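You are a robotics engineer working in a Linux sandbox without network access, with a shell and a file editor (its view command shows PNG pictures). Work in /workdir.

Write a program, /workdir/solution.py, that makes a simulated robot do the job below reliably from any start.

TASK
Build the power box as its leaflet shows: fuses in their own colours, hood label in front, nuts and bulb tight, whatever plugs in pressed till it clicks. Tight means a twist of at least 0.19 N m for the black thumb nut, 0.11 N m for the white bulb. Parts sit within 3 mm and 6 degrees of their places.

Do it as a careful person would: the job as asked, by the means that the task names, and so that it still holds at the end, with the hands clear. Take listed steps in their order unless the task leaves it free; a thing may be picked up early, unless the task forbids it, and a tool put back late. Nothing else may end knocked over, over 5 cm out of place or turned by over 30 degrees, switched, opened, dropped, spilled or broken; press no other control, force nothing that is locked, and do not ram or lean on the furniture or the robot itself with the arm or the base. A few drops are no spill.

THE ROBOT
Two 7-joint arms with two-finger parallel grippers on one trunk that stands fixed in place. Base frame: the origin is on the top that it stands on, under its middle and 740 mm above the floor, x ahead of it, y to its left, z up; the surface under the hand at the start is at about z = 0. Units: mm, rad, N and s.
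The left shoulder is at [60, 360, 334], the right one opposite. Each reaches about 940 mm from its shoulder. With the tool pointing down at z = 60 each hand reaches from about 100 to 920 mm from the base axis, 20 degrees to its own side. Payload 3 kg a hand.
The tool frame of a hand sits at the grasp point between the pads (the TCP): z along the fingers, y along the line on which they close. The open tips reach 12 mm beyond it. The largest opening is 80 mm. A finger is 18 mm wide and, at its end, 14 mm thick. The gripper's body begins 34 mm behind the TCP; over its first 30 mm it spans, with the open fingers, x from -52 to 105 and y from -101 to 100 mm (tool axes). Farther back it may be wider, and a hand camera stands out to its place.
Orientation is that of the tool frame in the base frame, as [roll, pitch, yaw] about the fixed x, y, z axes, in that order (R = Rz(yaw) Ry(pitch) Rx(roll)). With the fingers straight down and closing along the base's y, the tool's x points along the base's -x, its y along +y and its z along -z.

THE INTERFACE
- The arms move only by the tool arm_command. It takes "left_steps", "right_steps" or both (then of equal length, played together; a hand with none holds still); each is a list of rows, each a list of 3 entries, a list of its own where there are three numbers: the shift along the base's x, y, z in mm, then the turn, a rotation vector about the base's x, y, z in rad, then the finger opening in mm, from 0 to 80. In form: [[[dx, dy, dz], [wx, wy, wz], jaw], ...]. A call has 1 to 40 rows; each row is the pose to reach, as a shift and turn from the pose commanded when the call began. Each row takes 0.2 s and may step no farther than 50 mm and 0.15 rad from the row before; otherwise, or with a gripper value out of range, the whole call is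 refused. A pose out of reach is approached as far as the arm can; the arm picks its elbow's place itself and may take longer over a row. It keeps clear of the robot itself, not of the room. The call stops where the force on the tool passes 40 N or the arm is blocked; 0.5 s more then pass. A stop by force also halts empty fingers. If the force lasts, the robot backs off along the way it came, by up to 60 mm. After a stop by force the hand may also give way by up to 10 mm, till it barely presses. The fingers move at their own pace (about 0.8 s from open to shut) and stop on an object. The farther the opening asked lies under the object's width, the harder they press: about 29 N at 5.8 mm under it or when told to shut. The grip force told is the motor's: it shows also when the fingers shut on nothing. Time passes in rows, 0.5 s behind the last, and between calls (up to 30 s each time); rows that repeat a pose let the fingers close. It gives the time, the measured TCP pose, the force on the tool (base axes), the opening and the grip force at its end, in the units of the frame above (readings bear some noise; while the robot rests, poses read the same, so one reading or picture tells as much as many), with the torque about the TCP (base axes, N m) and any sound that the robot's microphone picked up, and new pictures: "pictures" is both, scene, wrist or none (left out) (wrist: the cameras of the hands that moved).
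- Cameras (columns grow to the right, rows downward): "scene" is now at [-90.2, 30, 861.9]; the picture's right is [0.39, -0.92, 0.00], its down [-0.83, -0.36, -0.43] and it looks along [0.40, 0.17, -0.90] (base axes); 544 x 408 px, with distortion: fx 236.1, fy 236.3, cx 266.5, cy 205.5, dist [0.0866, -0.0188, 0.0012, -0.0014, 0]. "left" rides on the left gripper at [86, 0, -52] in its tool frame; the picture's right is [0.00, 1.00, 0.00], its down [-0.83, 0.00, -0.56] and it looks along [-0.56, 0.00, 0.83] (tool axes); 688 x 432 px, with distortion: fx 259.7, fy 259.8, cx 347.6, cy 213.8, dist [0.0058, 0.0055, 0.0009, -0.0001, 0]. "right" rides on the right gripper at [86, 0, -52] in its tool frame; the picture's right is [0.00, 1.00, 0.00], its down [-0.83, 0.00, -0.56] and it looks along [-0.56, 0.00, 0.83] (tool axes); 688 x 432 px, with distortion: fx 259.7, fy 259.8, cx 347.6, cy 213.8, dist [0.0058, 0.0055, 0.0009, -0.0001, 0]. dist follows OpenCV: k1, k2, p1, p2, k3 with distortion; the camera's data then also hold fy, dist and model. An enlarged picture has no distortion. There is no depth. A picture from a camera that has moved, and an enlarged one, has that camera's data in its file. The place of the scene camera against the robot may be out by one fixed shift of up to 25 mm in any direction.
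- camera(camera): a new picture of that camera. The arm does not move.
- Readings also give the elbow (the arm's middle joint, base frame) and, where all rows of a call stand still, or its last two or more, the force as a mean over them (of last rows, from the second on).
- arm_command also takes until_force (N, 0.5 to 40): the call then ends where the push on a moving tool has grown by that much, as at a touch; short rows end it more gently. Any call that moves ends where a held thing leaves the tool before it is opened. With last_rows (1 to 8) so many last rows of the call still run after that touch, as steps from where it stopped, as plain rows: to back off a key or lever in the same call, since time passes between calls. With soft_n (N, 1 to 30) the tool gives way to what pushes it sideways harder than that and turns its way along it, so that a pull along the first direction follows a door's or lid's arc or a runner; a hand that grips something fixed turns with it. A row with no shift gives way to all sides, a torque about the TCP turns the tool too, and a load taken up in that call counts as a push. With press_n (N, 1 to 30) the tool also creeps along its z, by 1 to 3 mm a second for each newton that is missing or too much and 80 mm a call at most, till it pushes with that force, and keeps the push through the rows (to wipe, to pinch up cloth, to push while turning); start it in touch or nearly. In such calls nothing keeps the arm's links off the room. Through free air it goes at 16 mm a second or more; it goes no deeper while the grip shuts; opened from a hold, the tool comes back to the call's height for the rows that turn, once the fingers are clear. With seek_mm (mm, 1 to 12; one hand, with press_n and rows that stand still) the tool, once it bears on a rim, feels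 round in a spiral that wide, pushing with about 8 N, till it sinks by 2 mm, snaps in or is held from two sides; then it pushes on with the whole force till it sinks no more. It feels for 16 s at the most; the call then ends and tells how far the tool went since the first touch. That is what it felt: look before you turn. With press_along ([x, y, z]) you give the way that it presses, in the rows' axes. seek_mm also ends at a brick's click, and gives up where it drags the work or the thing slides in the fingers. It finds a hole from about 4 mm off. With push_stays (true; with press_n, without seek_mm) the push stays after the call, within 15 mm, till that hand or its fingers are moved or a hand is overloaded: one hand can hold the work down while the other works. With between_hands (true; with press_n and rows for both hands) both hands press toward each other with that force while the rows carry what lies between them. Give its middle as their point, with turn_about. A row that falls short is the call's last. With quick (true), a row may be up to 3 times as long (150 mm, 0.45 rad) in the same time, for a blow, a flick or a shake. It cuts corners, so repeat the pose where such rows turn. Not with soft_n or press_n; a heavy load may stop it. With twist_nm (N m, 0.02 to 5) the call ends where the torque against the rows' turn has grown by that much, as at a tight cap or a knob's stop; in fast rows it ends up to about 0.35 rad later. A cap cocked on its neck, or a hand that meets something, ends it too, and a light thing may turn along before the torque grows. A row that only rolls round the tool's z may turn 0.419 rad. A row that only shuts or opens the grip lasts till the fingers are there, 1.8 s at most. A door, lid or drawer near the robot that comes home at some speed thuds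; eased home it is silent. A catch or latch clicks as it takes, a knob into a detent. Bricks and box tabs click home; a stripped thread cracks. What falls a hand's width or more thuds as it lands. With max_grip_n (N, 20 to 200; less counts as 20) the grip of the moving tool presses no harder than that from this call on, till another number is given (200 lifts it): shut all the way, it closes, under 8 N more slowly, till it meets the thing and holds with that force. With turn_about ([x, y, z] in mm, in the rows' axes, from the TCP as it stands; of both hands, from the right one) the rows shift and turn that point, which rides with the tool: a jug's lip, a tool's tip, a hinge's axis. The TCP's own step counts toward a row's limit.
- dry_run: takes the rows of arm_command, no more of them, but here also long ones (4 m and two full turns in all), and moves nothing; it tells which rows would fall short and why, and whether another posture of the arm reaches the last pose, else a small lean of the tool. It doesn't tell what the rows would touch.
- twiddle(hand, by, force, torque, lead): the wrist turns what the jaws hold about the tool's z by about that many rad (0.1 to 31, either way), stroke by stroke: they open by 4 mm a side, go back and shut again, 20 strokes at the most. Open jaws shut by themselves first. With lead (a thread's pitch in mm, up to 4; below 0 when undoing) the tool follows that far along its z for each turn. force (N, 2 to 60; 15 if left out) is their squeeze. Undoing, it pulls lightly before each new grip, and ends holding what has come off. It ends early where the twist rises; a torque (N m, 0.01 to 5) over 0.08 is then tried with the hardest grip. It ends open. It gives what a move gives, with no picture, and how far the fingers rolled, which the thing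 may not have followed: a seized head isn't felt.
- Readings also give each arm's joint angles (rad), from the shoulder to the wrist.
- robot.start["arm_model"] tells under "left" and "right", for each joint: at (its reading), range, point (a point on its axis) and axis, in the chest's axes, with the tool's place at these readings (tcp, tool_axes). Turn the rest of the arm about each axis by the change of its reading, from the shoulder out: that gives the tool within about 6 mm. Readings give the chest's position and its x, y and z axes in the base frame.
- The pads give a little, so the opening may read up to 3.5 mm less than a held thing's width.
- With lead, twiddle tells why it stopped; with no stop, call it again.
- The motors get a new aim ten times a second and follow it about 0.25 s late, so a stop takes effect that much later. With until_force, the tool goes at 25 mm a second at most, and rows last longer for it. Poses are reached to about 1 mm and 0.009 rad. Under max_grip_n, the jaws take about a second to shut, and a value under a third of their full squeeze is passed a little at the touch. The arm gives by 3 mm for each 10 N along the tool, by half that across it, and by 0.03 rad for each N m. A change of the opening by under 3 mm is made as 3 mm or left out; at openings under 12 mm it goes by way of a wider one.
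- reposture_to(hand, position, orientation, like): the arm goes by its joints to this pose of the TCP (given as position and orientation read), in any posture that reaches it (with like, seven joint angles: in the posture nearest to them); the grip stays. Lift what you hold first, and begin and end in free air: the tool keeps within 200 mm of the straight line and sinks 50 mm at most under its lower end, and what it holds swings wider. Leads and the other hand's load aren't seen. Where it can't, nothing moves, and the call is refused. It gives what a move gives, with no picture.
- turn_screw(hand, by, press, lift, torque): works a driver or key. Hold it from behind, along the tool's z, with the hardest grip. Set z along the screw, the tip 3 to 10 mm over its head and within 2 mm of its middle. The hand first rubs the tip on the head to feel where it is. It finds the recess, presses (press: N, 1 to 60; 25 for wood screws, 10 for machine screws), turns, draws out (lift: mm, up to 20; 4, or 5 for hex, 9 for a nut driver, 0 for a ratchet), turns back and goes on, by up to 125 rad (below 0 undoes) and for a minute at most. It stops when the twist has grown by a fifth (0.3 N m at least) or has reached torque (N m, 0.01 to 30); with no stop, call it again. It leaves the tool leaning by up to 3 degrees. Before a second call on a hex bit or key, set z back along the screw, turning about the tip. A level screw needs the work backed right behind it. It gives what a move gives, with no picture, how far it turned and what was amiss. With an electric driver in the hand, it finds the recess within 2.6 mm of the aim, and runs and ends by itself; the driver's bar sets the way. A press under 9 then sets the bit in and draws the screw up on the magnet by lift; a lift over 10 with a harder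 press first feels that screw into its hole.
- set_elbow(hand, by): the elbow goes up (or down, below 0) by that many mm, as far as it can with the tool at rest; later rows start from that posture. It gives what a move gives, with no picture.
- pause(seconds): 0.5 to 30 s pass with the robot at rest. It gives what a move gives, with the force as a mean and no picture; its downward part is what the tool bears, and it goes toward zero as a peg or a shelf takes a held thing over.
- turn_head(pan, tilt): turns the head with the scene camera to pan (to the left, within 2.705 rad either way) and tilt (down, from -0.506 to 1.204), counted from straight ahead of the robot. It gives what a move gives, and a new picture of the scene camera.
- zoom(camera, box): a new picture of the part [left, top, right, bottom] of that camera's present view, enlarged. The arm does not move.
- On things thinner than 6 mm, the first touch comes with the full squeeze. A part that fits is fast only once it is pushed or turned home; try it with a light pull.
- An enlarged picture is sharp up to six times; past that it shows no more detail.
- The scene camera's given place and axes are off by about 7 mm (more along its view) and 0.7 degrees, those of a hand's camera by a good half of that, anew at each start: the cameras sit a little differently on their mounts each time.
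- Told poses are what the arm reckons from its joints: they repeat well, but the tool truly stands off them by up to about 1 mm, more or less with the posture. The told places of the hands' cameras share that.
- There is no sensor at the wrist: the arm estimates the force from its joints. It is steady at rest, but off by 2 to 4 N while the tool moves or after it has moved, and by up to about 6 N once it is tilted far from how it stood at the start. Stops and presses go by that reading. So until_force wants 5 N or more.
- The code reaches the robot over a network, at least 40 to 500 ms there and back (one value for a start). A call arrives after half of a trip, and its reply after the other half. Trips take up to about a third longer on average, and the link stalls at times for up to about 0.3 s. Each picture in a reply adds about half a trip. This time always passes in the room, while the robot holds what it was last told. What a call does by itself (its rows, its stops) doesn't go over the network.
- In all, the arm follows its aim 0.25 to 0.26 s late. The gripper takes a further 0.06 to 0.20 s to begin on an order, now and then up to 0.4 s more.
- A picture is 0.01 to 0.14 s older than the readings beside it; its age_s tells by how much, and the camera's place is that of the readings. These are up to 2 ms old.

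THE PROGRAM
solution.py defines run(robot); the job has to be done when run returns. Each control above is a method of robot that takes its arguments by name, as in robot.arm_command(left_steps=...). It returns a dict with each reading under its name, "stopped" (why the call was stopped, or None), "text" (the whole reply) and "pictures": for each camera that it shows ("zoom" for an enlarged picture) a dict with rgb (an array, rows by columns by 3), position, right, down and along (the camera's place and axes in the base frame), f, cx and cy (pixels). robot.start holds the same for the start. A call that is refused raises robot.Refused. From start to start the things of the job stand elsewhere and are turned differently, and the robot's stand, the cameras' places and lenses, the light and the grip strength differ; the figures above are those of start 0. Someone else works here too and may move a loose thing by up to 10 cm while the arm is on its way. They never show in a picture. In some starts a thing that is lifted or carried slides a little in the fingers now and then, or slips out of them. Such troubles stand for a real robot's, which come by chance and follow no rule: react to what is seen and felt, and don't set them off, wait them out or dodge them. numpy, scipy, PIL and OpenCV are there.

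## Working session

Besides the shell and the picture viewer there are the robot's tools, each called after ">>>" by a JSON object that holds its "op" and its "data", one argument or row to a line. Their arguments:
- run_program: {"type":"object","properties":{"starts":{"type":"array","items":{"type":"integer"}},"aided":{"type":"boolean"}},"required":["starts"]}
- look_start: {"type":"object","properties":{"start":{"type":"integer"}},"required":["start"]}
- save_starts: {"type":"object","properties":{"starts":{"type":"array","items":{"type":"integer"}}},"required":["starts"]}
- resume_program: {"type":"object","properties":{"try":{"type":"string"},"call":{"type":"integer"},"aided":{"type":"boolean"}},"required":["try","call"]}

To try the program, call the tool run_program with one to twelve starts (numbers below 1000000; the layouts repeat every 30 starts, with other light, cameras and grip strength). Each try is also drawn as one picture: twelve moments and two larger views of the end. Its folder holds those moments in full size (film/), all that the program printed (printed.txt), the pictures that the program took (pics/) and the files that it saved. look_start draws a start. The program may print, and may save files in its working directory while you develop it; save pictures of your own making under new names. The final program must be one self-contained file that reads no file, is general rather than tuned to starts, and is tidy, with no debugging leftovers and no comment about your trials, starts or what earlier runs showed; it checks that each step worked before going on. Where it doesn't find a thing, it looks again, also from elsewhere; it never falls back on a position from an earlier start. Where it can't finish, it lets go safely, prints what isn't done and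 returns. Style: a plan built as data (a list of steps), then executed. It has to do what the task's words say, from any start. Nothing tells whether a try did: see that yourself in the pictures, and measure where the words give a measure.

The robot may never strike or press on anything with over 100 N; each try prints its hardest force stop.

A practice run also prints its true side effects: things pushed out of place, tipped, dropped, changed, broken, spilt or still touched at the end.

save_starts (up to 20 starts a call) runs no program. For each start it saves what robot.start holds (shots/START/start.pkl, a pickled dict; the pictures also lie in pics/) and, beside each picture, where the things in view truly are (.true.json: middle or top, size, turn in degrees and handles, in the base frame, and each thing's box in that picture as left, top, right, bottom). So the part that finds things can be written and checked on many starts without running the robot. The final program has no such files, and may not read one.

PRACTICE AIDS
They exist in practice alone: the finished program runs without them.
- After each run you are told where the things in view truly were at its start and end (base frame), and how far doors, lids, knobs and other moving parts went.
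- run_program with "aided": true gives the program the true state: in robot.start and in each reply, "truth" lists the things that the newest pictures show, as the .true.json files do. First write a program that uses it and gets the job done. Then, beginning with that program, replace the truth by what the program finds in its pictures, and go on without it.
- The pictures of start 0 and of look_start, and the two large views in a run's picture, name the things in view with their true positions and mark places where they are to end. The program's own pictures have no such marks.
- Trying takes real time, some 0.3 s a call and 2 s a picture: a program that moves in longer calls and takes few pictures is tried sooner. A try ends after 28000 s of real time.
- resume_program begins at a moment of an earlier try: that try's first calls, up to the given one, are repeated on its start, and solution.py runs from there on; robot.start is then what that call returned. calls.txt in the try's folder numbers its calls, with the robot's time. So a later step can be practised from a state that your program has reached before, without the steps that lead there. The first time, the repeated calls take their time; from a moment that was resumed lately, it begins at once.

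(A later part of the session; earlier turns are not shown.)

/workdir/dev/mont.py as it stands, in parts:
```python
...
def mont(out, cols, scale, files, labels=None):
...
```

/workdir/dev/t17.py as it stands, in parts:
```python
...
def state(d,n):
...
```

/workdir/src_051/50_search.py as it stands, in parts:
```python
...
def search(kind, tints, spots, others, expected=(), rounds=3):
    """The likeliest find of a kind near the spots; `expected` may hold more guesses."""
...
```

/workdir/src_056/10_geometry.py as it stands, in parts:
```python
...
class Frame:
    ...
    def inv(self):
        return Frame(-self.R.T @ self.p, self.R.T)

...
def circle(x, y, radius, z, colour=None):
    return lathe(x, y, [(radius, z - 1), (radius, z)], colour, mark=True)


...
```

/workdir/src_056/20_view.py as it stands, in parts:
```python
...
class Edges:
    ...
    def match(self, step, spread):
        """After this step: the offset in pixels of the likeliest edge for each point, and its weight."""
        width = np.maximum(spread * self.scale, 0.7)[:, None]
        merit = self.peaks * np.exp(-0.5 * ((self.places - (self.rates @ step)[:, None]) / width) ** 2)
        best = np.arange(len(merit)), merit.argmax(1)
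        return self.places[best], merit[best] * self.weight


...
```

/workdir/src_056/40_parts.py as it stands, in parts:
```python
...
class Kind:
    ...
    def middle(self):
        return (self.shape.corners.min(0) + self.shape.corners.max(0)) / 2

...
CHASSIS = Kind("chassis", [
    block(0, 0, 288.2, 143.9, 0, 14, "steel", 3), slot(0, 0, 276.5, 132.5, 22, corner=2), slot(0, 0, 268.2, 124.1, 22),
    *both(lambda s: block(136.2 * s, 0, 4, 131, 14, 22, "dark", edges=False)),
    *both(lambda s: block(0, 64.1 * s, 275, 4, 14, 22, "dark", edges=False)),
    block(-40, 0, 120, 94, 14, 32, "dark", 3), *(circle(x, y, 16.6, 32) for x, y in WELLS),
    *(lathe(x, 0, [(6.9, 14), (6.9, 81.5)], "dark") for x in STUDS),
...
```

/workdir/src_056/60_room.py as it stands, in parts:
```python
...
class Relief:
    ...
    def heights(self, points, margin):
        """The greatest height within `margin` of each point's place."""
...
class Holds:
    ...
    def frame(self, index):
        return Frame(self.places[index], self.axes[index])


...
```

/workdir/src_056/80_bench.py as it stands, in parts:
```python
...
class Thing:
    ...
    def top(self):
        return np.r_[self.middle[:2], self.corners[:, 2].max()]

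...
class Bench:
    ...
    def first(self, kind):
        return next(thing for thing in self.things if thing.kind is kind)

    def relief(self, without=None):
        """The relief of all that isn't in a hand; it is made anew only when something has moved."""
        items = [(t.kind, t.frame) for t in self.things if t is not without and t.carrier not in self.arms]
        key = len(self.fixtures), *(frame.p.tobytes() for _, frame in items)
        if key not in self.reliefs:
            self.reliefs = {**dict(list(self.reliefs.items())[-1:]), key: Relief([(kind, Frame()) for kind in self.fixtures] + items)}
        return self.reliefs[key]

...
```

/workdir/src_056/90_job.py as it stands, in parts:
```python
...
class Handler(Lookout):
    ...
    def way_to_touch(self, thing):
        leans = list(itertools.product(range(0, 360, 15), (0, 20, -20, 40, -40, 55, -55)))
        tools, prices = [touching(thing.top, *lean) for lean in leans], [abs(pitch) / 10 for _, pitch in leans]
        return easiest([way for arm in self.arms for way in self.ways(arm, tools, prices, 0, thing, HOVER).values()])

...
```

View /workdir/runs/056_start305/film.png

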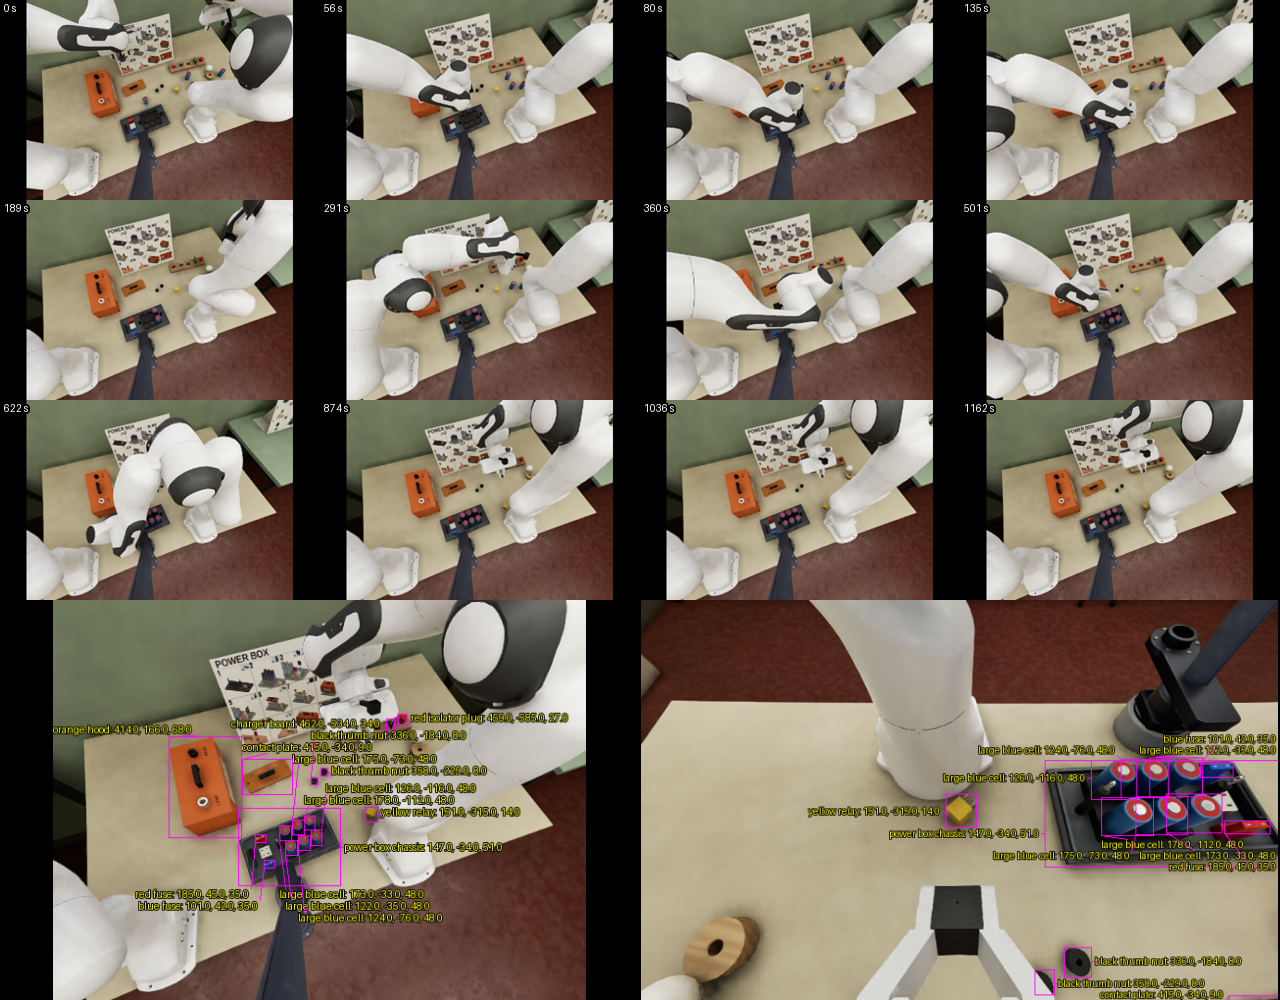

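```bash
cd /workdir; ls runs/056_start301 runs/056_start301/film; ls runs/056_start301/pics | wc -l; ls runs/056_start305/pics | tail -3; tail -5 runs/056_start305/calls.txt; cat dev/mont.py | head -30; ls dev
```

```text
runs/056_start301:
calls.txt
film
film.png
pics
printed.txt
solution.py

runs/056_start301/film:
00_0s.png
01_66s.png
02_106s.png
03_168s.png
04_244s.png
05_379s.png
06_529s.png
07_777s.png
08_908s.png
09_1118s.png
10_1307s.png
11_1569s.png
454
690_zoom.png
691_zoom.json
691_zoom.png
635 1149.2 s zoom
636 1149.5 s zoom
637 1149.7 s zoom
638 1150.0 s zoom
639 1161.9 s arm_command
#!/usr/bin/env python3
"""mont.py out cols scale files... : montage"""
import sys, cv2, numpy as np, os
def mont(out, cols, scale, files, labels=None):
    ims=[]
    for i,f in enumerate(files):
        im=cv2.imread(f) if isinstance(f,str) else f.copy()
        if im.shape[1]>700 and isinstance(f,str) and f.endswith('.jpg'): im=cv2.resize(im,(688,432),interpolation=cv2.INTER_AREA)
        if scale!=1: im=cv2.resize(im,None,fx=scale,fy=scale,interpolation=cv2.INTER_CUBIC if scale>1 else cv2.INTER_AREA)
        lab=labels[i] if labels else (os.path.basename(f)[:-4] if isinstance(f,str) else str(i))
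        cv2.putText(im,lab,(3,14),0,.45,(0,0,0),3);cv2.putText(im,lab,(3,14),0,.45,(0,255,255),1)
        ims.append(im)
    h=max(i.shape[0] for i in ims);w=max(i.shape[1] for i in ims)
    rows=(len(ims)+cols-1)//cols
    M=np.zeros((rows*h,cols*w,3),np.uint8)
    for k,im in enumerate(ims):
        M[k//cols*h:k//cols*h+im.shape[0],k%cols*w:k%cols*w+im.shape[1]]=im
    cv2.imwrite(out,M)
if __name__=='__main__':
    mont(sys.argv[1],int(sys.argv[2]),float(sys.argv[3]),sys.argv[4:])
__pycache__
ba.py
build.sh
ch.json
colstat.py
core.py
ctx.sh
dbg.py
drops.py
e1.py
e2.py
e3.py
e4.py
e5.py
e6.py
e7.py
e8.py
ed.py
exp_parts.py
fails.py
fingerC.npy
fitc.pkl
fitc.py
fitd.py
go.sh
gox.sh
harness.py
he.json
lab.py
lay
log.txt
m_ch.py
m_f.py
m_f2.py
m_he.py
m_parts.py
mont.py
o1.txt
o2.txt
ortho.py
pano.py
pfit.py
pic.py
plan1.py
pr.py
probe.py
rp.npy
selfc.pkl
selfc.py
selfc2.py
selfc3.pkl
selfc3.py
sn.sh
solution_051.py
solution_056.py
span.py
stat.py
t.py
t1.py
t10.py
t11.py
t12.py
t13.py
t14.py
t15.py
t16.py
t17.py
t18.py
t2.py
t3.py
t4.py
t5.py
t6.py
t7.py
t8.py
t9.py
tags.py
tplan.py
tr.py
tri.py
tsearch.py
v
xl.py
```

```bash
cd /workdir; cat runs/05[1-4]_*/printed.txt runs/056*/printed.txt | grep -c . ; for r in 051 056; do echo $r; cat runs/${r}_*/printed.txt | grep -v '^done\|NOT DONE' | sed 's/^[^:]*: //' | sort | uniq -c | sort -rn | head -30; done; grep -c "doesn't sit" runs/05[24]_*/log.txt | tr '\n' ' '
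```

```text
1473
051
     16 the cell didn't go in
     13 the blue fuse is stuck in the rack
     11 the cell slipped out of the fingers
     11 the arm didn't get where it was sent
      7 something is in the way of the blue fuse
      4 the rack isn't where it was
      4 the cell lies otherwise than was thought
      4 the blue fuse lies otherwise than was thought
      3 the thumb nut doesn't sit as it should
      3 the chassis isn't where it was
      3 the blue fuse slipped out of the fingers
      2 the hood isn't where it was
      2 the bulb lies otherwise than was thought
      1 there is too little room at the cell
      1 there is no clear way
      1 the thumb nut lies otherwise than was thought
      1 the relay lies otherwise than was thought
      1 the relay is turned otherwise than was thought
      1 the hood slipped out of the fingers
      1 the contact plate isn't where it was
      1 the charger board slipped out of the fingers
      1 the cell isn't where it was
      1 the bulb isn't where it was
      1 the blue fuse isn't where it was
056
     38 the relay is out of reach
      4 the cell slipped out of the fingers
      3 the way in isn't as planned
      3 the thumb nut doesn't sit as it should
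      3 the relay is turned otherwise than was thought
      3 the arm didn't get where it was sent
      2 the red fuse lies otherwise than was thought
      2 the hood slipped out of the fingers
      2 the contact plate isn't where it was
      2 the bulb lies otherwise than was thought
      2 the blue fuse lies otherwise than was thought
      1 the thumb nut slipped out of the fingers
      1 the thumb nut isn't where it was
      1 the relay slipped out of the fingers
      1 the rack isn't where it was
      1 the plug slipped out of the fingers
      1 the plug lies otherwise than was thought
      1 the contact plate slipped out of the fingers
      1 the chassis isn't where it was
      1 the bulb doesn't sit as it should
      1 the blue fuse had shifted in the fingers
runs/052_start10/log.txt:2 runs/052_start12/log.txt:1 runs/052_start17/log.txt:3 runs/052_start203/log.txt:1 runs/052_start22/log.txt:0 runs/052_start25/log.txt:0 runs/052_start26/log.txt:0 runs/052_start28/log.txt:0 runs/052_start8/log.txt:0 runs/052_start9/log.txt:10 runs/054_start205/log.txt:0 runs/054_start206/log.txt:0 runs/054_start207/log.txt:2 runs/054_start208/log.txt:0 runs/054_start209/log.txt:0 runs/054_start210/log.txt:1 runs/054_start211/log.txt:6 runs/054_start212/log.txt:0 runs/054_start213/log.txt:2 runs/054_start214/log.txt:0 
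```

```bash
cd /workdir; for r in 054_start213 054_start207 054_start210 052_start12 052_start203; do echo == $r; grep -B7 "doesn't sit" runs/$r/log.txt | cut -c1-150 | grep -v '^--$' | grep 'fit\|SETB\|^--' | head -14; done
```

```text
== 054_start213
   fit inspect chassis 0.71 n1406 [ 0.1 -0.7 -1.1  0.  -0.2 -0.3] 
   fit inspect blue fuse 0.65 0.65 n203 [-0.   0.8  0.5 -0.2  0.  -0. ] 
!! SETBACK the blue fuse doesn't sit as it should
   fit inspect chassis 0.77 n1338 [-0.4  0.3 -0.3 -0.1  0.   0. ] 
   fit inspect blue fuse 0.59 0.70 n198 [ 1.2 -0.8  0.1  0.8  1.4  5. ] 
!! SETBACK the blue fuse doesn't sit as it should
== 054_start207
   fit inspect chassis 0.73 n902 [-0.3  1.6 -0.2  0.2 -0.1  0. ] 
   fit inspect thumb nut 0.75 0.77 n200 [ 0.8 -1.3  0.3  0.6 -0.5 -0. ] 
!! SETBACK the thumb nut doesn't sit as it should
   fit inspect chassis 0.69 n816 [-0.8 -0.3 -0.2 -0.1  0.2 -0.1] 
   fit inspect thumb nut 0.71 0.74 n197 [ 0.4  0.4  0.5  0.2 -0.3  0. ] 
!! SETBACK the thumb nut doesn't sit as it should
== 054_start210
   fit inspect chassis 0.60 n1479 [ 0.3  0.  -0.5  0.  -0.1  0. ] 
   fit inspect charger board 0.48 0.56 n399 [-3.3 -1.4 -2.6 -7.   3.5  1.4] 
!! SETBACK the charger board doesn't sit as it should
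== 052_start12
   fit inspect chassis 0.71 n1385 [-0.7  0.1 -0.9 -0.2 -0.3 -0.1] 
   fit inspect relay 0.68 0.70 n233 [ 0.5  0.2  0.  -0.2 -0.   0. ] 
!! SETBACK the relay doesn't sit as it should
== 052_start203
   fit touch cell 0.18 n432 [0. 0. 0. 0. 0. 0.] FAILED
   fit inspect chassis 0.81 n1676 [-0.9  0.8  1.1  0.1  0.1 -0.1] 
   fit inspect cell 0.18 0.24 n421 [0. 0. 0. 0. 0. 0.] FAILED
!! SETBACK the cell doesn't sit as it should
```

```bash
cd /workdir; python - <<'E'
import re
L=[l.split() for l in open('runs/056_start301/calls.txt')]
print(L[0],L[-1])
# list zoom index by call number
import glob,os
z=[int(l[0]) for l in L if l[-1]=='zoom']
fs=sorted(glob.glob('runs/056_start301/pics/*_zoom.png'),key=lambda f:int(os.path.basename(f).split('_')[0]))
s=''
prev=0
for c,f in zip(z,fs):
    if c>600: s+=f'{c}({os.path.basename(f)[:-9]})'+('* ' if c-prev>25 else ' ')
    prev=c
print(s)
E
```

```text
['1', '1.6', 's', 'arm_command'] ['1082', '1568.7', 's', 'arm_command']
638(690)* 639(691) 642(694) 645(697) 652(705) 655(708) 656(709) 659(712) 665(718) 666(719) 671(724) 674(727) 689(742) 690(743) 695(748) 698(751) 716(770) 717(771) 722(776) 725(779) 789(845)* 790(846) 802(859) 805(862) 808(865) 816(873) 820(877) 835(892) 838(895) 845(902) 848(906) 849(907) 852(910) 853(911) 856(914) 867(925) 868(926) 871(929) 874(932) 875(933) 876(934) 877(935) 878(936) 882(940) 883(941) 886(944) 894(952) 900(958) 905(964) 917(976) 920(979) 928(987) 932(991) 933(992) 936(995) 942(1001) 944(1003) 964(1024) 967(1027) 973(1033) 979(1039) 980(1040) 983(1043) 991(1051) 992(1052) 1006(1067) 1009(1070) 1042(1103)* 1043(1104) 1048(1109) 1051(1112) 1080(1142)* 1081(1143) 
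```

```bash
cd /workdir; cat dev/fails.py; cat dev/t17.py; FIRST=1 python dev/fails.py runs/054_* runs/052_* 2>&1 | cut -c1-230 | head -70
```

```text
import sys,re,glob,collections,os
sys.path.insert(0,'/workdir/dev'); from mont import mont
ims=[];labs=[]
for d in sys.argv[1:]:
    n=0; c=collections.Counter(); start=0; srch=[]
    for l in open(d+'/log.txt'):
        m=re.match(r'(\d+) ',l)
        if m: n=int(m.group(1))
        if l.startswith('!! '): c[re.sub(r'the (\w+ )?(cell|fuse|relay|board|plate|nut|hood|plug|bulb) ',r'\2:',l[11:].strip())[:26]]+=1
        if l.startswith('==== '):
            if 'FAILED' in l or n-start>300:
                print(d[-3:],start,n,l[5:24].strip(),'|','; '.join(f'{k} {v}' for k,v in c.most_common(4)))
                fs=[f for f in sorted(glob.glob(d+'/s*_search*.jpg')) if start<int(os.path.basename(f)[1:5])<=n+2]
                if fs: ims.append(fs[min(1,len(fs)-1)] if os.environ.get('FIRST') else fs[-1]); labs.append(f'{d[-3:]}:{os.path.basename(ims[-1])[1:5]}')
            c=collections.Counter(); start=n
mont('/workdir/dev/v/a.png',5,.42,ims,labs)
"""why is a thing out of reach: t17.py run:call ..."""
from harness import *
import re
def state(d,n):
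    d='/workdir/runs/'+d; st=None; m=0; out=None
    for l in open(d+'/log.txt'):
        w=l.split()
        if w and w[0].isdigit(): m=int(w[0])
        if l.startswith('== state'): st=w[2]
        if l.startswith(('-- free','-- take')) and m>=n: out=l; break
    b=restore(None,f'{d}/state_{st}.pkl'); name=out[8:out.index('[')].strip()
    p,e=[np.array(x.split(),float) for x in re.findall(r'\[([^\]]*)\]',out)[:2]]
    c=[t for t in b.things if t.kind.name==name and t not in b.built]; t=([t for t in c if t.lost] or sorted(c,key=lambda t:np.linalg.norm(t.frame.p-p)))[0]
    t.put(Frame(p,Rotation.from_euler('ZYX',e,degrees=True).as_matrix()))
    return b,t
if __name__=='__main__':
  for a in sys.argv[1:]:
    d,n=a.split(':'); b,t=state(d,int(n)); print(a,t.kind.name,t.frame,'top',np.round(t.top))
    leans=list(itertools.product(range(0,360,15),(0,20,-20,40,-40,55,-55)))
    tools=[touching(t.top,*l) for l in leans]; P,A=stacked(tools)
    for arm in b.arms:
        room=b.room(arm,t); f=room.over(placed(finger_skin(0),P,A),1.5,1.5); h=room.fits_hand(P,A,0,1.5); r=np.isfinite(tightness(room.hand_berth(P,A)))
        w=b.ways(arm,tools,0,0,t,HOVER); w0=b.ways(arm,tools,0,0,t,0)
        print('  ',arm.side,'fingers',f.sum(),'hand',h.sum(),'rods',r.sum(),'both',(h&r).sum(),'ways',len(w),sorted({leans[i][1] for i in w}),'norise',len(w0),'holds',np.isfinite(Stop(t.kind.holds[1],t.frame,{arm:room}).costs[arm]).sum())
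206 763 959 FAILED charger boar | board:is out of reach 14; the arm didn't get where i 4; board:lies otherwise than  2; board:slipped out of the f 1
206 1347 1797 FAILED bulb into LA | bulb:lies otherwise than w 7; bulb:isn't where it was 6; bulb:doesn't show as it sh 4; bulb:is nowhere to be seen 3
208 813 963 FAILED thumb nut 2 | nut:is out of reach 17; nut:isn't where it was 3; there is no clear way 1; nut:lies otherwise than wa 1
208 963 1668 done hood on, label | hood:isn't where it was 9; hood:is nowhere to be seen 3; the arm didn't get where i 1; hood:slipped out of the fi 1
208 1723 3099 FAILED bulb into LA | bulb:is nowhere to be seen 20; bulb:slipped out of the fi 1
209 283 484 FAILED cell 6 into | cell:is out of reach 19; cell:slipped out of the fi 1; there is too little room a 1
209 845 1359 FAILED thumb nut 2 | nut:isn't where it was 14; nut:is out of reach 3; there is too little room a 2; nut:slipped out of the fin 1
210 550 790 FAILED relay into i | relay:lies otherwise than  7; relay:is out of reach 2; relay:slipped out of the f 1; the arm didn't get where i 1
210 790 1270 FAILED charger boar | board:lies otherwise than  2; board:isn't where it was 1; board:is nowhere to be see 1; board:doesn't sit as it sh 1
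211 140 331 FAILED cell 4 into | cell:lies otherwise than w 10; cell:slipped out of the fi 1; cell:isn't where it was 1; cell:doesn't show as it sh 1
211 366 606 FAILED cell 6 into | cell:lies otherwise than w 13; cell:isn't where it was 6; cell:slipped out of the fi 1; the arm didn't get where i 1
211 979 1330 FAILED contact plat | plate:doesn't sit as it sh 6; plate:slipped out of the f 1
211 1330 1467 FAILED thumb nut 1 | there is no room to turn t 11; the fingers didn't get hol 1
211 1467 1583 FAILED thumb nut 2 | there is no room to turn t 14
212 843 1088 FAILED charger boar | board:is out of reach 16; board:isn't where it was 3; board:slipped out of the f 1; board:is nowhere to be see 1
213 327 773 FAILED blue fuse in | there is too little room a 3; fuse:doesn't show as it sh 2; fuse:is nowhere to be seen 2; the arm didn't get where i 2
213 773 921 FAILED relay into i | relay:is out of reach 19; relay:is turned otherwise  1; relay:slipped out of the f 1
213 958 1276 FAILED contact plat | the arm didn't get where i 7; plate:is out of reach 6; plate:isn't where it was 3; plate:slipped out of the f 1
213 1380 1840 FAILED thumb nut 2 | nut:is out of reach 14; nut:is nowhere to be seen 3; nut:isn't where it was 3; nut:slipped out of the fin 1
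213 1840 2168 done hood on, label | hood:didn't go in 6
214 212 327 FAILED cell 6 into | the arm didn't get where i 21; cell:lies otherwise than w 1
214 327 848 FAILED red fuse int | fuse:isn't where it was 10; fuse:is nowhere to be seen 5; fuse:slipped out of the fi 1; the arm didn't get where i 1
214 1042 1166 FAILED charger boar | board:is out of reach 22
214 1389 1629 FAILED hood on, lab | there is no clear way 13; the other arm can't make r 4; hood:isn't where it was 2; hood:slipped out of the fi 1
t10 209 395 FAILED cell 4 into | cell:is out of reach 5; cell:lies otherwise than w 4; cell:slipped out of the fi 2; cell:doesn't show as it sh 1
t10 664 850 FAILED blue fuse in | fuse:lies otherwise than w 7; fuse:slipped out of the fi 1; the arm didn't get where i 1; fuse:isn't where it was 1
t10 850 1105 FAILED relay into i | relay:lies otherwise than  7; relay:slipped out of the f 1; relay:doesn't sit as it sh 1; relay:is turned otherwise  1
t10 1105 1699 FAILED charger boar | board:isn't where it was 9; board:is nowhere to be see 3; board:is out of reach 2; board:slipped out of the f 1
t10 2002 2282 FAILED thumb nut 2 | nut:is out of reach 13; nut:slipped out of the fin 1; nut:isn't where it was 1
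t10 2282 2688 done hood on, label | the chassis isn't where it 2; the chassis is nowhere to  2; hood:slipped out of the fi 1; the arm didn't get where i 1
t10 2810 2939 FAILED bulb into LA | bulb:is out of reach 14; bulb:slipped out of the fi 1
t12 401 496 FAILED cell 5 into | the arm didn't get where i 13; cell:is out of reach 3
t12 580 757 FAILED red fuse int | fuse:lies otherwise than w 5; fuse:isn't where it was 3; fuse:is out of reach 3; fuse:slipped out of the fi 1
t12 1050 1552 FAILED charger boar | board:is out of reach 5; board:is nowhere to be see 4; board:isn't where it was 3; board:slipped out of the f 1
t12 1994 2368 FAILED hood on, lab | there is no clear way 4; the chassis is nowhere to  4; the arm didn't get where i 3; the chassis isn't where it 2
t17 285 419 FAILED cell 6 into | there is no clear way 11; cell:isn't where it was 2; the arm didn't get where i 2; cell:is out of reach 1
t17 743 916 FAILED relay into i | relay:doesn't sit as it sh 3; relay:isn't where it was 2; relay:slipped out of the f 1; relay:is stuck in the leaf 1
t17 1229 1407 FAILED thumb nut 2 | there is no clear way 7; nut:is out of reach 6; nut:isn't where it was 2; nut:is nowhere to be seen 1
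t17 1508 1557 FAILED bulb into LA | bulb:is stuck in bulb:stan 1; bulb:slipped out of the fi 1
203 144 206 FAILED cell 3 into | cell:is out of reach 14; cell:slipped out of the fi 1
203 206 314 FAILED cell 4 into | cell:lies otherwise than w 11; cell:is out of reach 2; cell:slipped out of the fi 1; cell:isn't where it was 1
203 712 751 FAILED blue fuse in | fuse:is stuck in the rack 2
203 793 1088 FAILED charger boar | board:isn't where it was 3; board:lies otherwise than  2; the way in isn't as planne 2; board:slipped out of the f 1
203 1284 1384 FAILED thumb nut 2 | nut:is out of reach 15; nut:isn't where it was 1
t22 431 625 FAILED cell 6 into | cell:lies otherwise than w 8; cell:isn't where it was 2; cell:is nowhere to be seen 1; the arm didn't get where i 1
t22 1144 1232 FAILED thumb nut 2 | nut:is out of reach 16
t22 1232 2011 FAILED hood on, lab | hood:isn't where it was 9; hood:is nowhere to be seen 4; hood:slipped out of the fi 1
t25 271 430 FAILED cell 6 into | cell:lies otherwise than w 6
t25 430 599 FAILED red fuse int | fuse:lies otherwise than w 7; fuse:doesn't show as it sh 2; fuse:is out of reach 2; fuse:slipped out of the fi 1
t25 760 1271 FAILED charger boar | board:isn't where it was 5; the robot finds no way the 3; board:is out of reach 3; the arm didn't get where i 2
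t25 1271 1472 FAILED contact plat | the fingers met something 2; plate:slipped out of the f 1; cell:isn't where it was 1; there is too little room a 1
t25 1554 1770 FAILED thumb nut 2 | nut:had shifted in the fin 2; nut:slipped out of the fin 1; nut:lies otherwise than wa 1; there is no place to put n 1
t25 1770 2162 FAILED hood on, lab | hood:isn't where it was 6; the fingers met something 4; hood:is nowhere to be seen 3; hood:slipped out of the fi 1
t26 436 583 FAILED cell 6 into | cell:lies otherwise than w 6; cell:is out of reach 6; cell:slipped out of the fi 1
t26 583 737 FAILED red fuse int | fuse:lies otherwise than w 8; fuse:doesn't show as it sh 2; fuse:isn't where it was 2; fuse:slipped out of the fi 1
t26 737 858 FAILED blue fuse in | fuse:is out of reach 10; fuse:lies otherwise than w 3; fuse:slipped out of the fi 1; the fingers didn't get hol 1
t26 858 1031 FAILED relay into i | relay:lies otherwise than  3; relay:slipped out of the f 1; the arm didn't get where i 1
t26 1031 1388 FAILED charger boar | board:isn't where it was 5; board:lies otherwise than  3; board:is nowhere to be see 2; board:slipped out of the f 1
t26 1611 1987 FAILED thumb nut 2 | nut:isn't where it was 8; nut:is out of reach 3; nut:lies otherwise than wa 3; nut:slipped out of the fin 1
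t26 1987 2321 FAILED hood on, lab | the chassis isn't where it 2; hood:slipped out of the fi 1; the arm didn't get where i 1; the chassis is nowhere to  1
t28 395 535 FAILED red fuse int | fuse:lies otherwise than w 5; fuse:is out of reach 5; fuse:slipped out of the fi 1; fuse:doesn't show as it sh 1
t28 1019 1307 FAILED thumb nut 2 | the arm didn't get where i 7; nut:isn't where it was 3; nut:lies otherwise than wa 2; nut:slipped out of the fin 1
t28 1307 1324 FAILED hood on, lab | the arm didn't get where i 11; the other arm can't make r 5
rt8 716 864 FAILED blue fuse in | fuse:lies otherwise than w 11; fuse:slipped out of the fi 1; fuse:is out of reach 1
rt8 915 1548 FAILED charger boar | board:isn't where it was 8; board:is nowhere to be see 4; board:is out of reach 2; board:slipped out of the f 1
rt8 1694 1854 FAILED thumb nut 2 | nut:isn't where it was 9; there is no clear way 7
rt8 1854 1855 FAILED hood on, lab | the other arm can't make r 13; there is no clear way 3
rt9 661 811 FAILED blue fuse in | fuse:lies otherwise than w 7; there is too little room a 4; fuse:isn't where it was 2; fuse:slipped out of the fi 1
rt9 811 1074 FAILED relay into i | relay:doesn't sit as it sh 10; relay:isn't where it was 4; relay:slipped out of the f 1
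rt9 1395 2084 FAILED thumb nut 2 | nut:is nowhere to be seen 9; nut:is out of reach 4; nut:slipped out of the fin 1; nut:isn't where it was 1
```

```bash
cd /workdir/dev; cat > t19.py <<'E'
from t17 import *
CASES='054_start206:900 054_start208:900 054_start209:400 054_start212:1040 054_start213:880 054_start213:1780 054_start214:1120 052_start10:2230 052_start10:2900 052_start203:180 052_start203:1350 052_start22:1200 052_start26:820 052_start26:540 052_start28:500 052_start17:1350'.split()
def plan_view(b,t,size=260,sc=1.2):
    c=t.middle[:2]; g=np.mgrid[size/2:-size/2:-1/sc,size/2:-size/2:-1/sc].transpose(1,2,0)+c
    h=b.relief(t).heights(g,0); im=cv2.applyColorMap(np.uint8(np.clip(h*2.2,0,255)),cv2.COLORMAP_TURBO); im[h==0]=(200,200,200)
    px=lambda p:np.round((c+size/2-p[...,:2])[...,::-1]*sc).astype(np.int32)
    for s in t.kind.solids:
        if not s.mark: cv2.polylines(im,[cv2.convexHull(px(t.frame(s.rings).reshape(-1,3)))],True,(255,255,255),2)
    for y in (360,-360): cv2.circle(im,tuple(map(int,px(np.array([59,y])))),int(112*sc),(0,0,255),1)
    cv2.circle(im,tuple(map(int,px(np.zeros(2)))),int(62*sc),(0,0,255),1)
    return im
if __name__=='__main__':
  ims=[];labs=[]
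  for a in CASES:
    d,n=a.split(':')
    try: b,t=state(d,int(n))
    except Exception as e: print(a,e); continue
    ch=b.first(CHASSIS).frame; w=b.way_to_touch(t)
    print(a[2:],t.kind.name,'mid',np.round(t.middle),'top %.0f'%t.top[2],'in chassis',np.round(ch.inv(t.middle))[:2],'zup %.2f'%t.frame.R[2,2],'touch',w and round(w.cost,1))
    ims.append(plan_view(b,t)); labs.append(a[2:].replace('start','')+' '+t.kind.name[-5:])
  mont('v/a.png',4,1,ims,labs)
E
python t19.py
```

```text
4_start206:900 charger board mid [162. 263.   5.] top 13 in chassis [ 80. 120.] zup 0.10 touch 37.5
4_start208:900 thumb nut mid [ 66.   4. 108.] top 121 in chassis [-152.  -91.] zup 0.09 touch 1.8
4_start209:400 cell mid [500. 257.  16.] top 32 in chassis [-16. 189.] zup 0.00 touch None
4_start212:1040 charger board mid [306. 489.  32.] top 56 in chassis [186.   4.] zup 0.04 touch 13.9
4_start213:880 relay mid [178. 320.  29.] top 54 in chassis [-35. -80.] zup 0.78 touch None
4_start213:1780 thumb nut mid [181. 297.  27.] top 40 in chassis [-13. -77.] zup 0.00 touch None
4_start214:1120 charger board mid [755.  44.   4.] top 12 in chassis [207. 451.] zup 0.10 touch None
2_start10:2230 thumb nut mid [330. 462.  65.] top 78 in chassis [-281.   32.] zup -0.00 touch None
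2_start10:2900 bulb mid [171. 373.  19.] top 45 in chassis [198. 122.] zup 0.37 touch None
2_start203:180 cell mid [302. 177.  16.] top 32 in chassis [-30.   8.] zup 0.00 touch None
2_start203:1350 thumb nut mid [501.  12.   8.] top 15 in chassis [125. 220.] zup 1.00 touch None
2_start22:1200 thumb nut mid [309. 362.   8.] top 15 in chassis [-186.   19.] zup 1.00 touch None
2_start26:820 blue fuse mid [117. 277.   5.] top 9 in chassis [ 69. 161.] zup 0.00 touch None
2_start26:540 cell mid [210. 146.  72.] top 108 in chassis [-2. 20.] zup -0.97 touch 0.0
2_start28:500 red fuse mid [220.  46.  15.] top 29 in chassis [  4. -57.] zup 0.00 touch 6.5
2_start17:1350 thumb nut mid [778. 396.  20.] top 33 in chassis [-186.  466.] zup -0.43 touch None
```

View /workdir/dev/v/a.png

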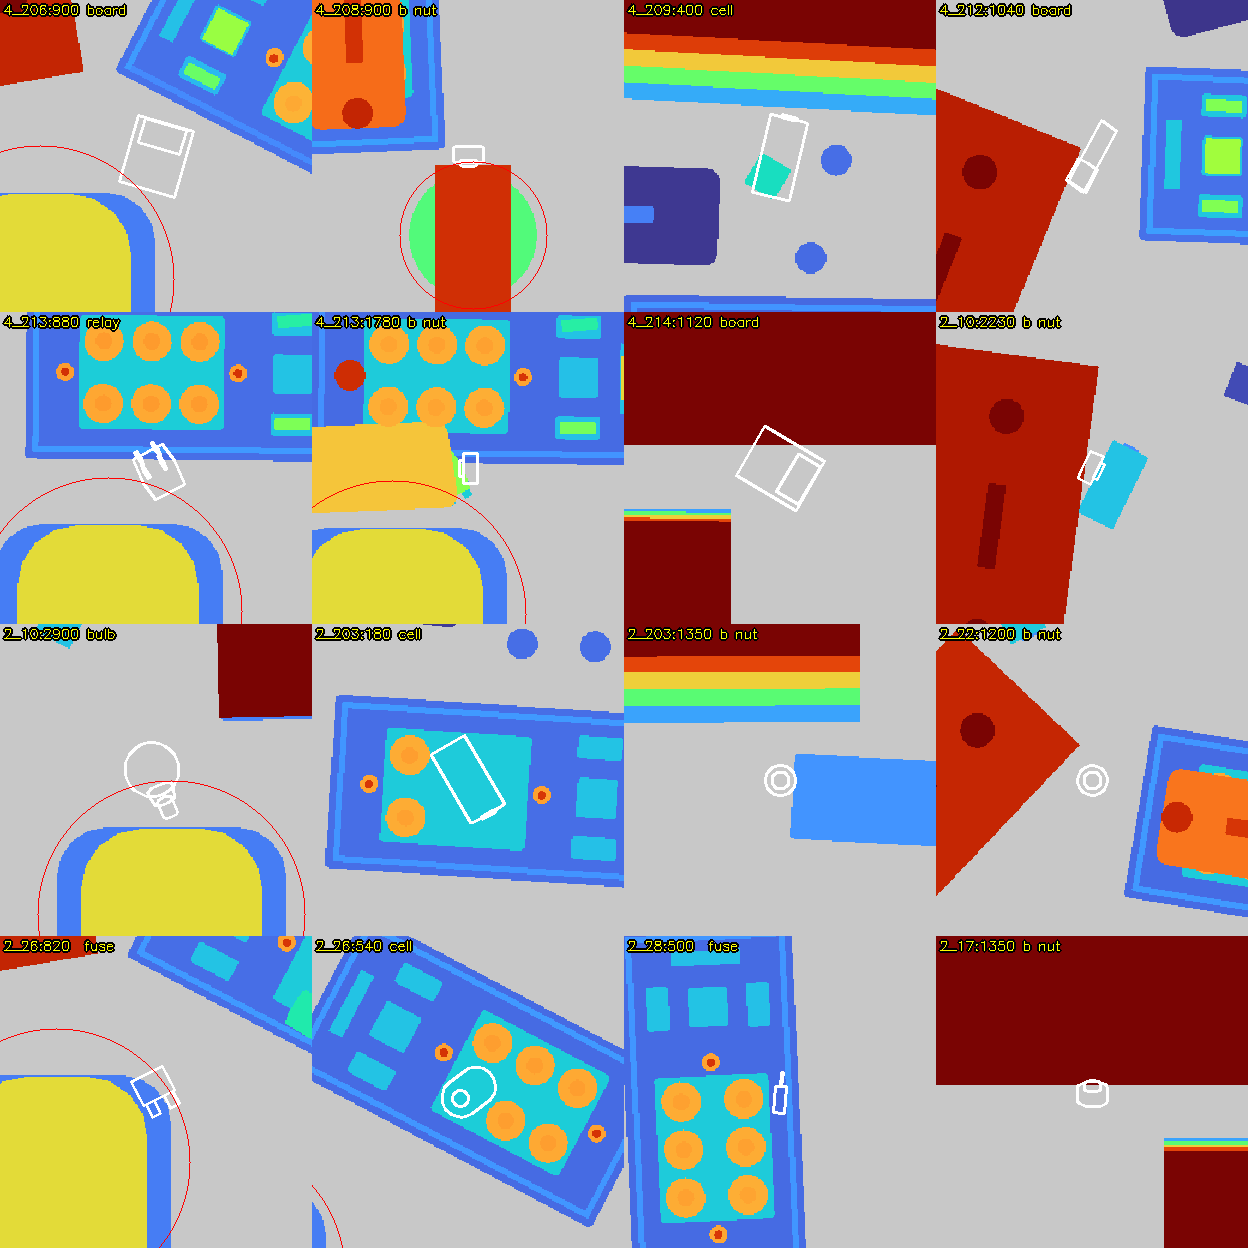

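```bash
cd /workdir; cat dev/drops.py; python dev/drops.py 2>&1 | cut -c1-170 | head -90
```

```text
import sys,re,glob
for d in sys.argv[1:]:
    n=0; cur=None; out=[]
    for l in open(d+'/log.txt'):
        m=re.match(r'(\d+) ',l)
        if m: n=int(m.group(1))
        if l.startswith('@@ DROP'): cur=n
        if l.startswith('==== '):
            ok=l.startswith('==== done'); name=' '.join(l.split()[2:4]).replace('thumb nut','nut').replace(' into','').replace(' on,','').replace('charger ','').replace('contact ','').replace(' fuse','')
            if cur or not ok: out.append(f"{name}{'' if ok else '!!'}@{cur}+{n-(cur or n)}")
            cur=None
    print(d[5:],'; '.join(out))
```

```bash
cd /workdir; cat > dev/nat.py <<'E'
import sys,re,glob,numpy as np
seen=set()
for f in sorted(glob.glob('runs/0*/log.txt')):
    L=open(f).read().split('\n'); 
    if any('@@ DROP' in l for l in L): continue
    for i,l in enumerate(L):
        if l.startswith('!! ') and 'slipped' in l:
            calls=[x for x in L[max(0,i-12):i] if re.match(r'\d+ ',x) and '-> t' in x][-2:]
            pos=[np.array(x.split('-> t')[1].split()[1:4],float) for x in calls]
            s=next((x for x in L[i:i+60] if x.startswith('   search') and float(re.search(r' (-?\d\.\d\d) ',x).group(1))>0.45),'')
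            m=re.search(r'\[([^\]]*)\]',s); land=np.array(m.group(1).split(),float) if m else None
            name=l[15:l.index(' slipped')]
            key=(f.split('start')[1],name,tuple(np.round(pos[-1]/30)))
            if key in seen: continue
            seen.add(key)
            print(f[5:8],f.split('start')[1][:-8],name[-5:],calls[-1].split()[1][:3],*[np.round(p).astype(int) for p in pos],'->',None if land is None else np.round(land).astype(int), '' if land is None else 'base %.0f'%min(np.hypot(land[0]-60,abs(land[1])-360),50+np.hypot(*land[:2])))
E
python dev/nat.py | tr -s ' ' | cut -c1-120
```

```text
035 106 board arm [ 446 -188 56] [ 445 -188 107] -> [ 445 -189 21] base 421
040 121 cell arm [ 588 -524 60] [ 588 -523 111] -> [ 598 -509 2] base 559
040 121 board arm [ 629 -482 63] [ 628 -482 31] -> [ 588 -464 1] base 539
040 122 cell arm [148 168 61] [148 168 110] -> [149 166 1] base 214
040 122 cell arm [237 77 61] [237 77 110] -> [230 74 0] base 292
040 122 cell arm [640 -4 56] [640 -3 106] -> [639 0 1] base 682
040 124 cell rep [205 -95 110] [224 57 144] -> [232 31 12] base 285
040 124 relay arm [554 -37 68] [555 -38 202] -> [558 -18 14] base 605
040 138 cell rep [144 18 109] [179 84 136] -> [169 56 0] base 228
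040 138 cell rep [448 100 110] [404 131 128] -> [345 47 16] base 398
040 138 cell arm [ 97 223 105] [ 97 223 170] -> [ 96 216 1] base 149
042 123 b nut arm [258 396 117] [259 394 130] -> [255 396 93] base 198
042 123 b nut arm [258 396 112] [258 397 163] -> [253 396 94] base 196
042 123 b nut arm [255 396 112] [254 396 163] -> [249 395 93] base 192
042 124 cell rep [ 504 -258 109] [ 515 -223 114] -> [ 509 -239 1] base 465
042 124 plate arm [456 418 21] [455 418 71] -> [456 415 0] base 400
042 139 plate rep [463 359 98] [310 288 152] -> [423 287 0] base 370
042 141 plug rep [ 488 -493 217] [ 518 -303 175] -> [ 486 -222 11] base 447
042 143 fuse rep [362 273 122] [222 -14 106] -> [236 135 114] base 285
042 144 relay arm [498 80 31] [498 80 81] -> [498 76 0] base 522
050 176 relay arm [407 211 32] [408 210 82] -> [427 244 14] base 384
```

```bash
cd /workdir; for f in runs/0[34]*/log.txt runs/050*/log.txt; do c=$(grep -c '^-- free' $f); [ $c -gt 0 ] && echo -n "$(echo $f | cut -c6-20 | sed 's/start//; s/\/.*//'):$c:$(grep '^-- free' $f | head -1 | cut -c9-45 | tr -s ' ') | "; done; echo; grep -n 'self.room(\|self.rooms(\|self.relief(' src/*.py | cut -c1-150
```

```text
033_6:1:thumb nut [397.1 178.2 12.3] [151.1  | 034_77:19:relay [-121.8 -485.8 13.8] [163.9  | 040_122:2:red fuse [504.3 214.6 2.6] [-18.4  | 040_124:4:relay [524.9 29.9 13.9] [-17.7 89. | 040_138:2:cell [344.6 47. 15.9] [98.9 0. 9 | 040_141:7:red fuse [ 324.1 -185. 2.3] [-29. | 040_143:30:red fuse [435.4 41.3 14.4] [-158.4  | 042_122:1:red fuse [504.2 214.4 4.5] [-17.9  | 042_124:2:relay [524.9 29. 14. ] [-25.1 90. | 042_141:2:plug [ 405.5 -459.9 42. ] [ 71.6  | 042_143:10:blue fuse [182.2 112.1 14.5] [44.5 9 | 050_168:1:relay [ 29. -225.3 -0.2] [-46.2  | 
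src/80_bench.py:92:        return Room(self.relief(without), [*TRUNK, *other.chain.rods((other.q if standing else other.parking)[None])])
src/80_bench.py:95:        return {arm: self.room(arm, without) for arm in self.arms}
src/80_bench.py:102:        room, (places, axes) = self.room(arm, without), stacked(tools)
src/80_bench.py:111:        route = reached and find_route(arm.chain, self.room(arm, standing=True), arm.q, q, max(arm.opening, jaw), self.cargo(arm))
src/80_bench.py:144:        path = climb(arm.chain, self.room(arm, standing=True), arm.q, arm.opening, self.cargo(arm))
src/85_lookout.py:91:        floats = (skin[:, 2] - self.relief(thing).heights(skin, 9)).min() > 12
src/90_job.py:29:        if views and not self.room(arm, thing).fits_hand(*stacked([thing.frame @ hold]), way.jaw, 1, 0)[0]:
src/90_job.py:80:        return easiest(Stop(arm.holds, frame, {arm: self.room(arm)}, rise).all_ways())
src/90_job.py:134:        kind, relief, spots = thing.kind, self.relief(thing), self.spots(70 + thing.kind.radius / 2, 25)
src/90_job.py:165:        thing, rooms, best = arm.load, self.rooms(arm.load), (np.inf, None)
src/90_job.py:181:        rooms, best = self.rooms(thing), Transfer()
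src/90_job.py:220:        arm, rooms = self.touch(thing), self.rooms(thing)
src/90_job.py:291:        return stops(step.part, self.seat(step), self.rooms(thing), step.rise)
src/90_job.py:354:            ends = stops(step.part, thing.frame, self.rooms(thing)), self.goal(step, thing)
src/90_job.py:402:        if not (tool.is_near(way.tool, 15, 6) and self.room(arm).fits_hand(*stacked([tool]), way.jaw, 1, 0)[0]):
src/90_job.py:483:        seat, rooms = self.seat(step), self.rooms(thing)
```

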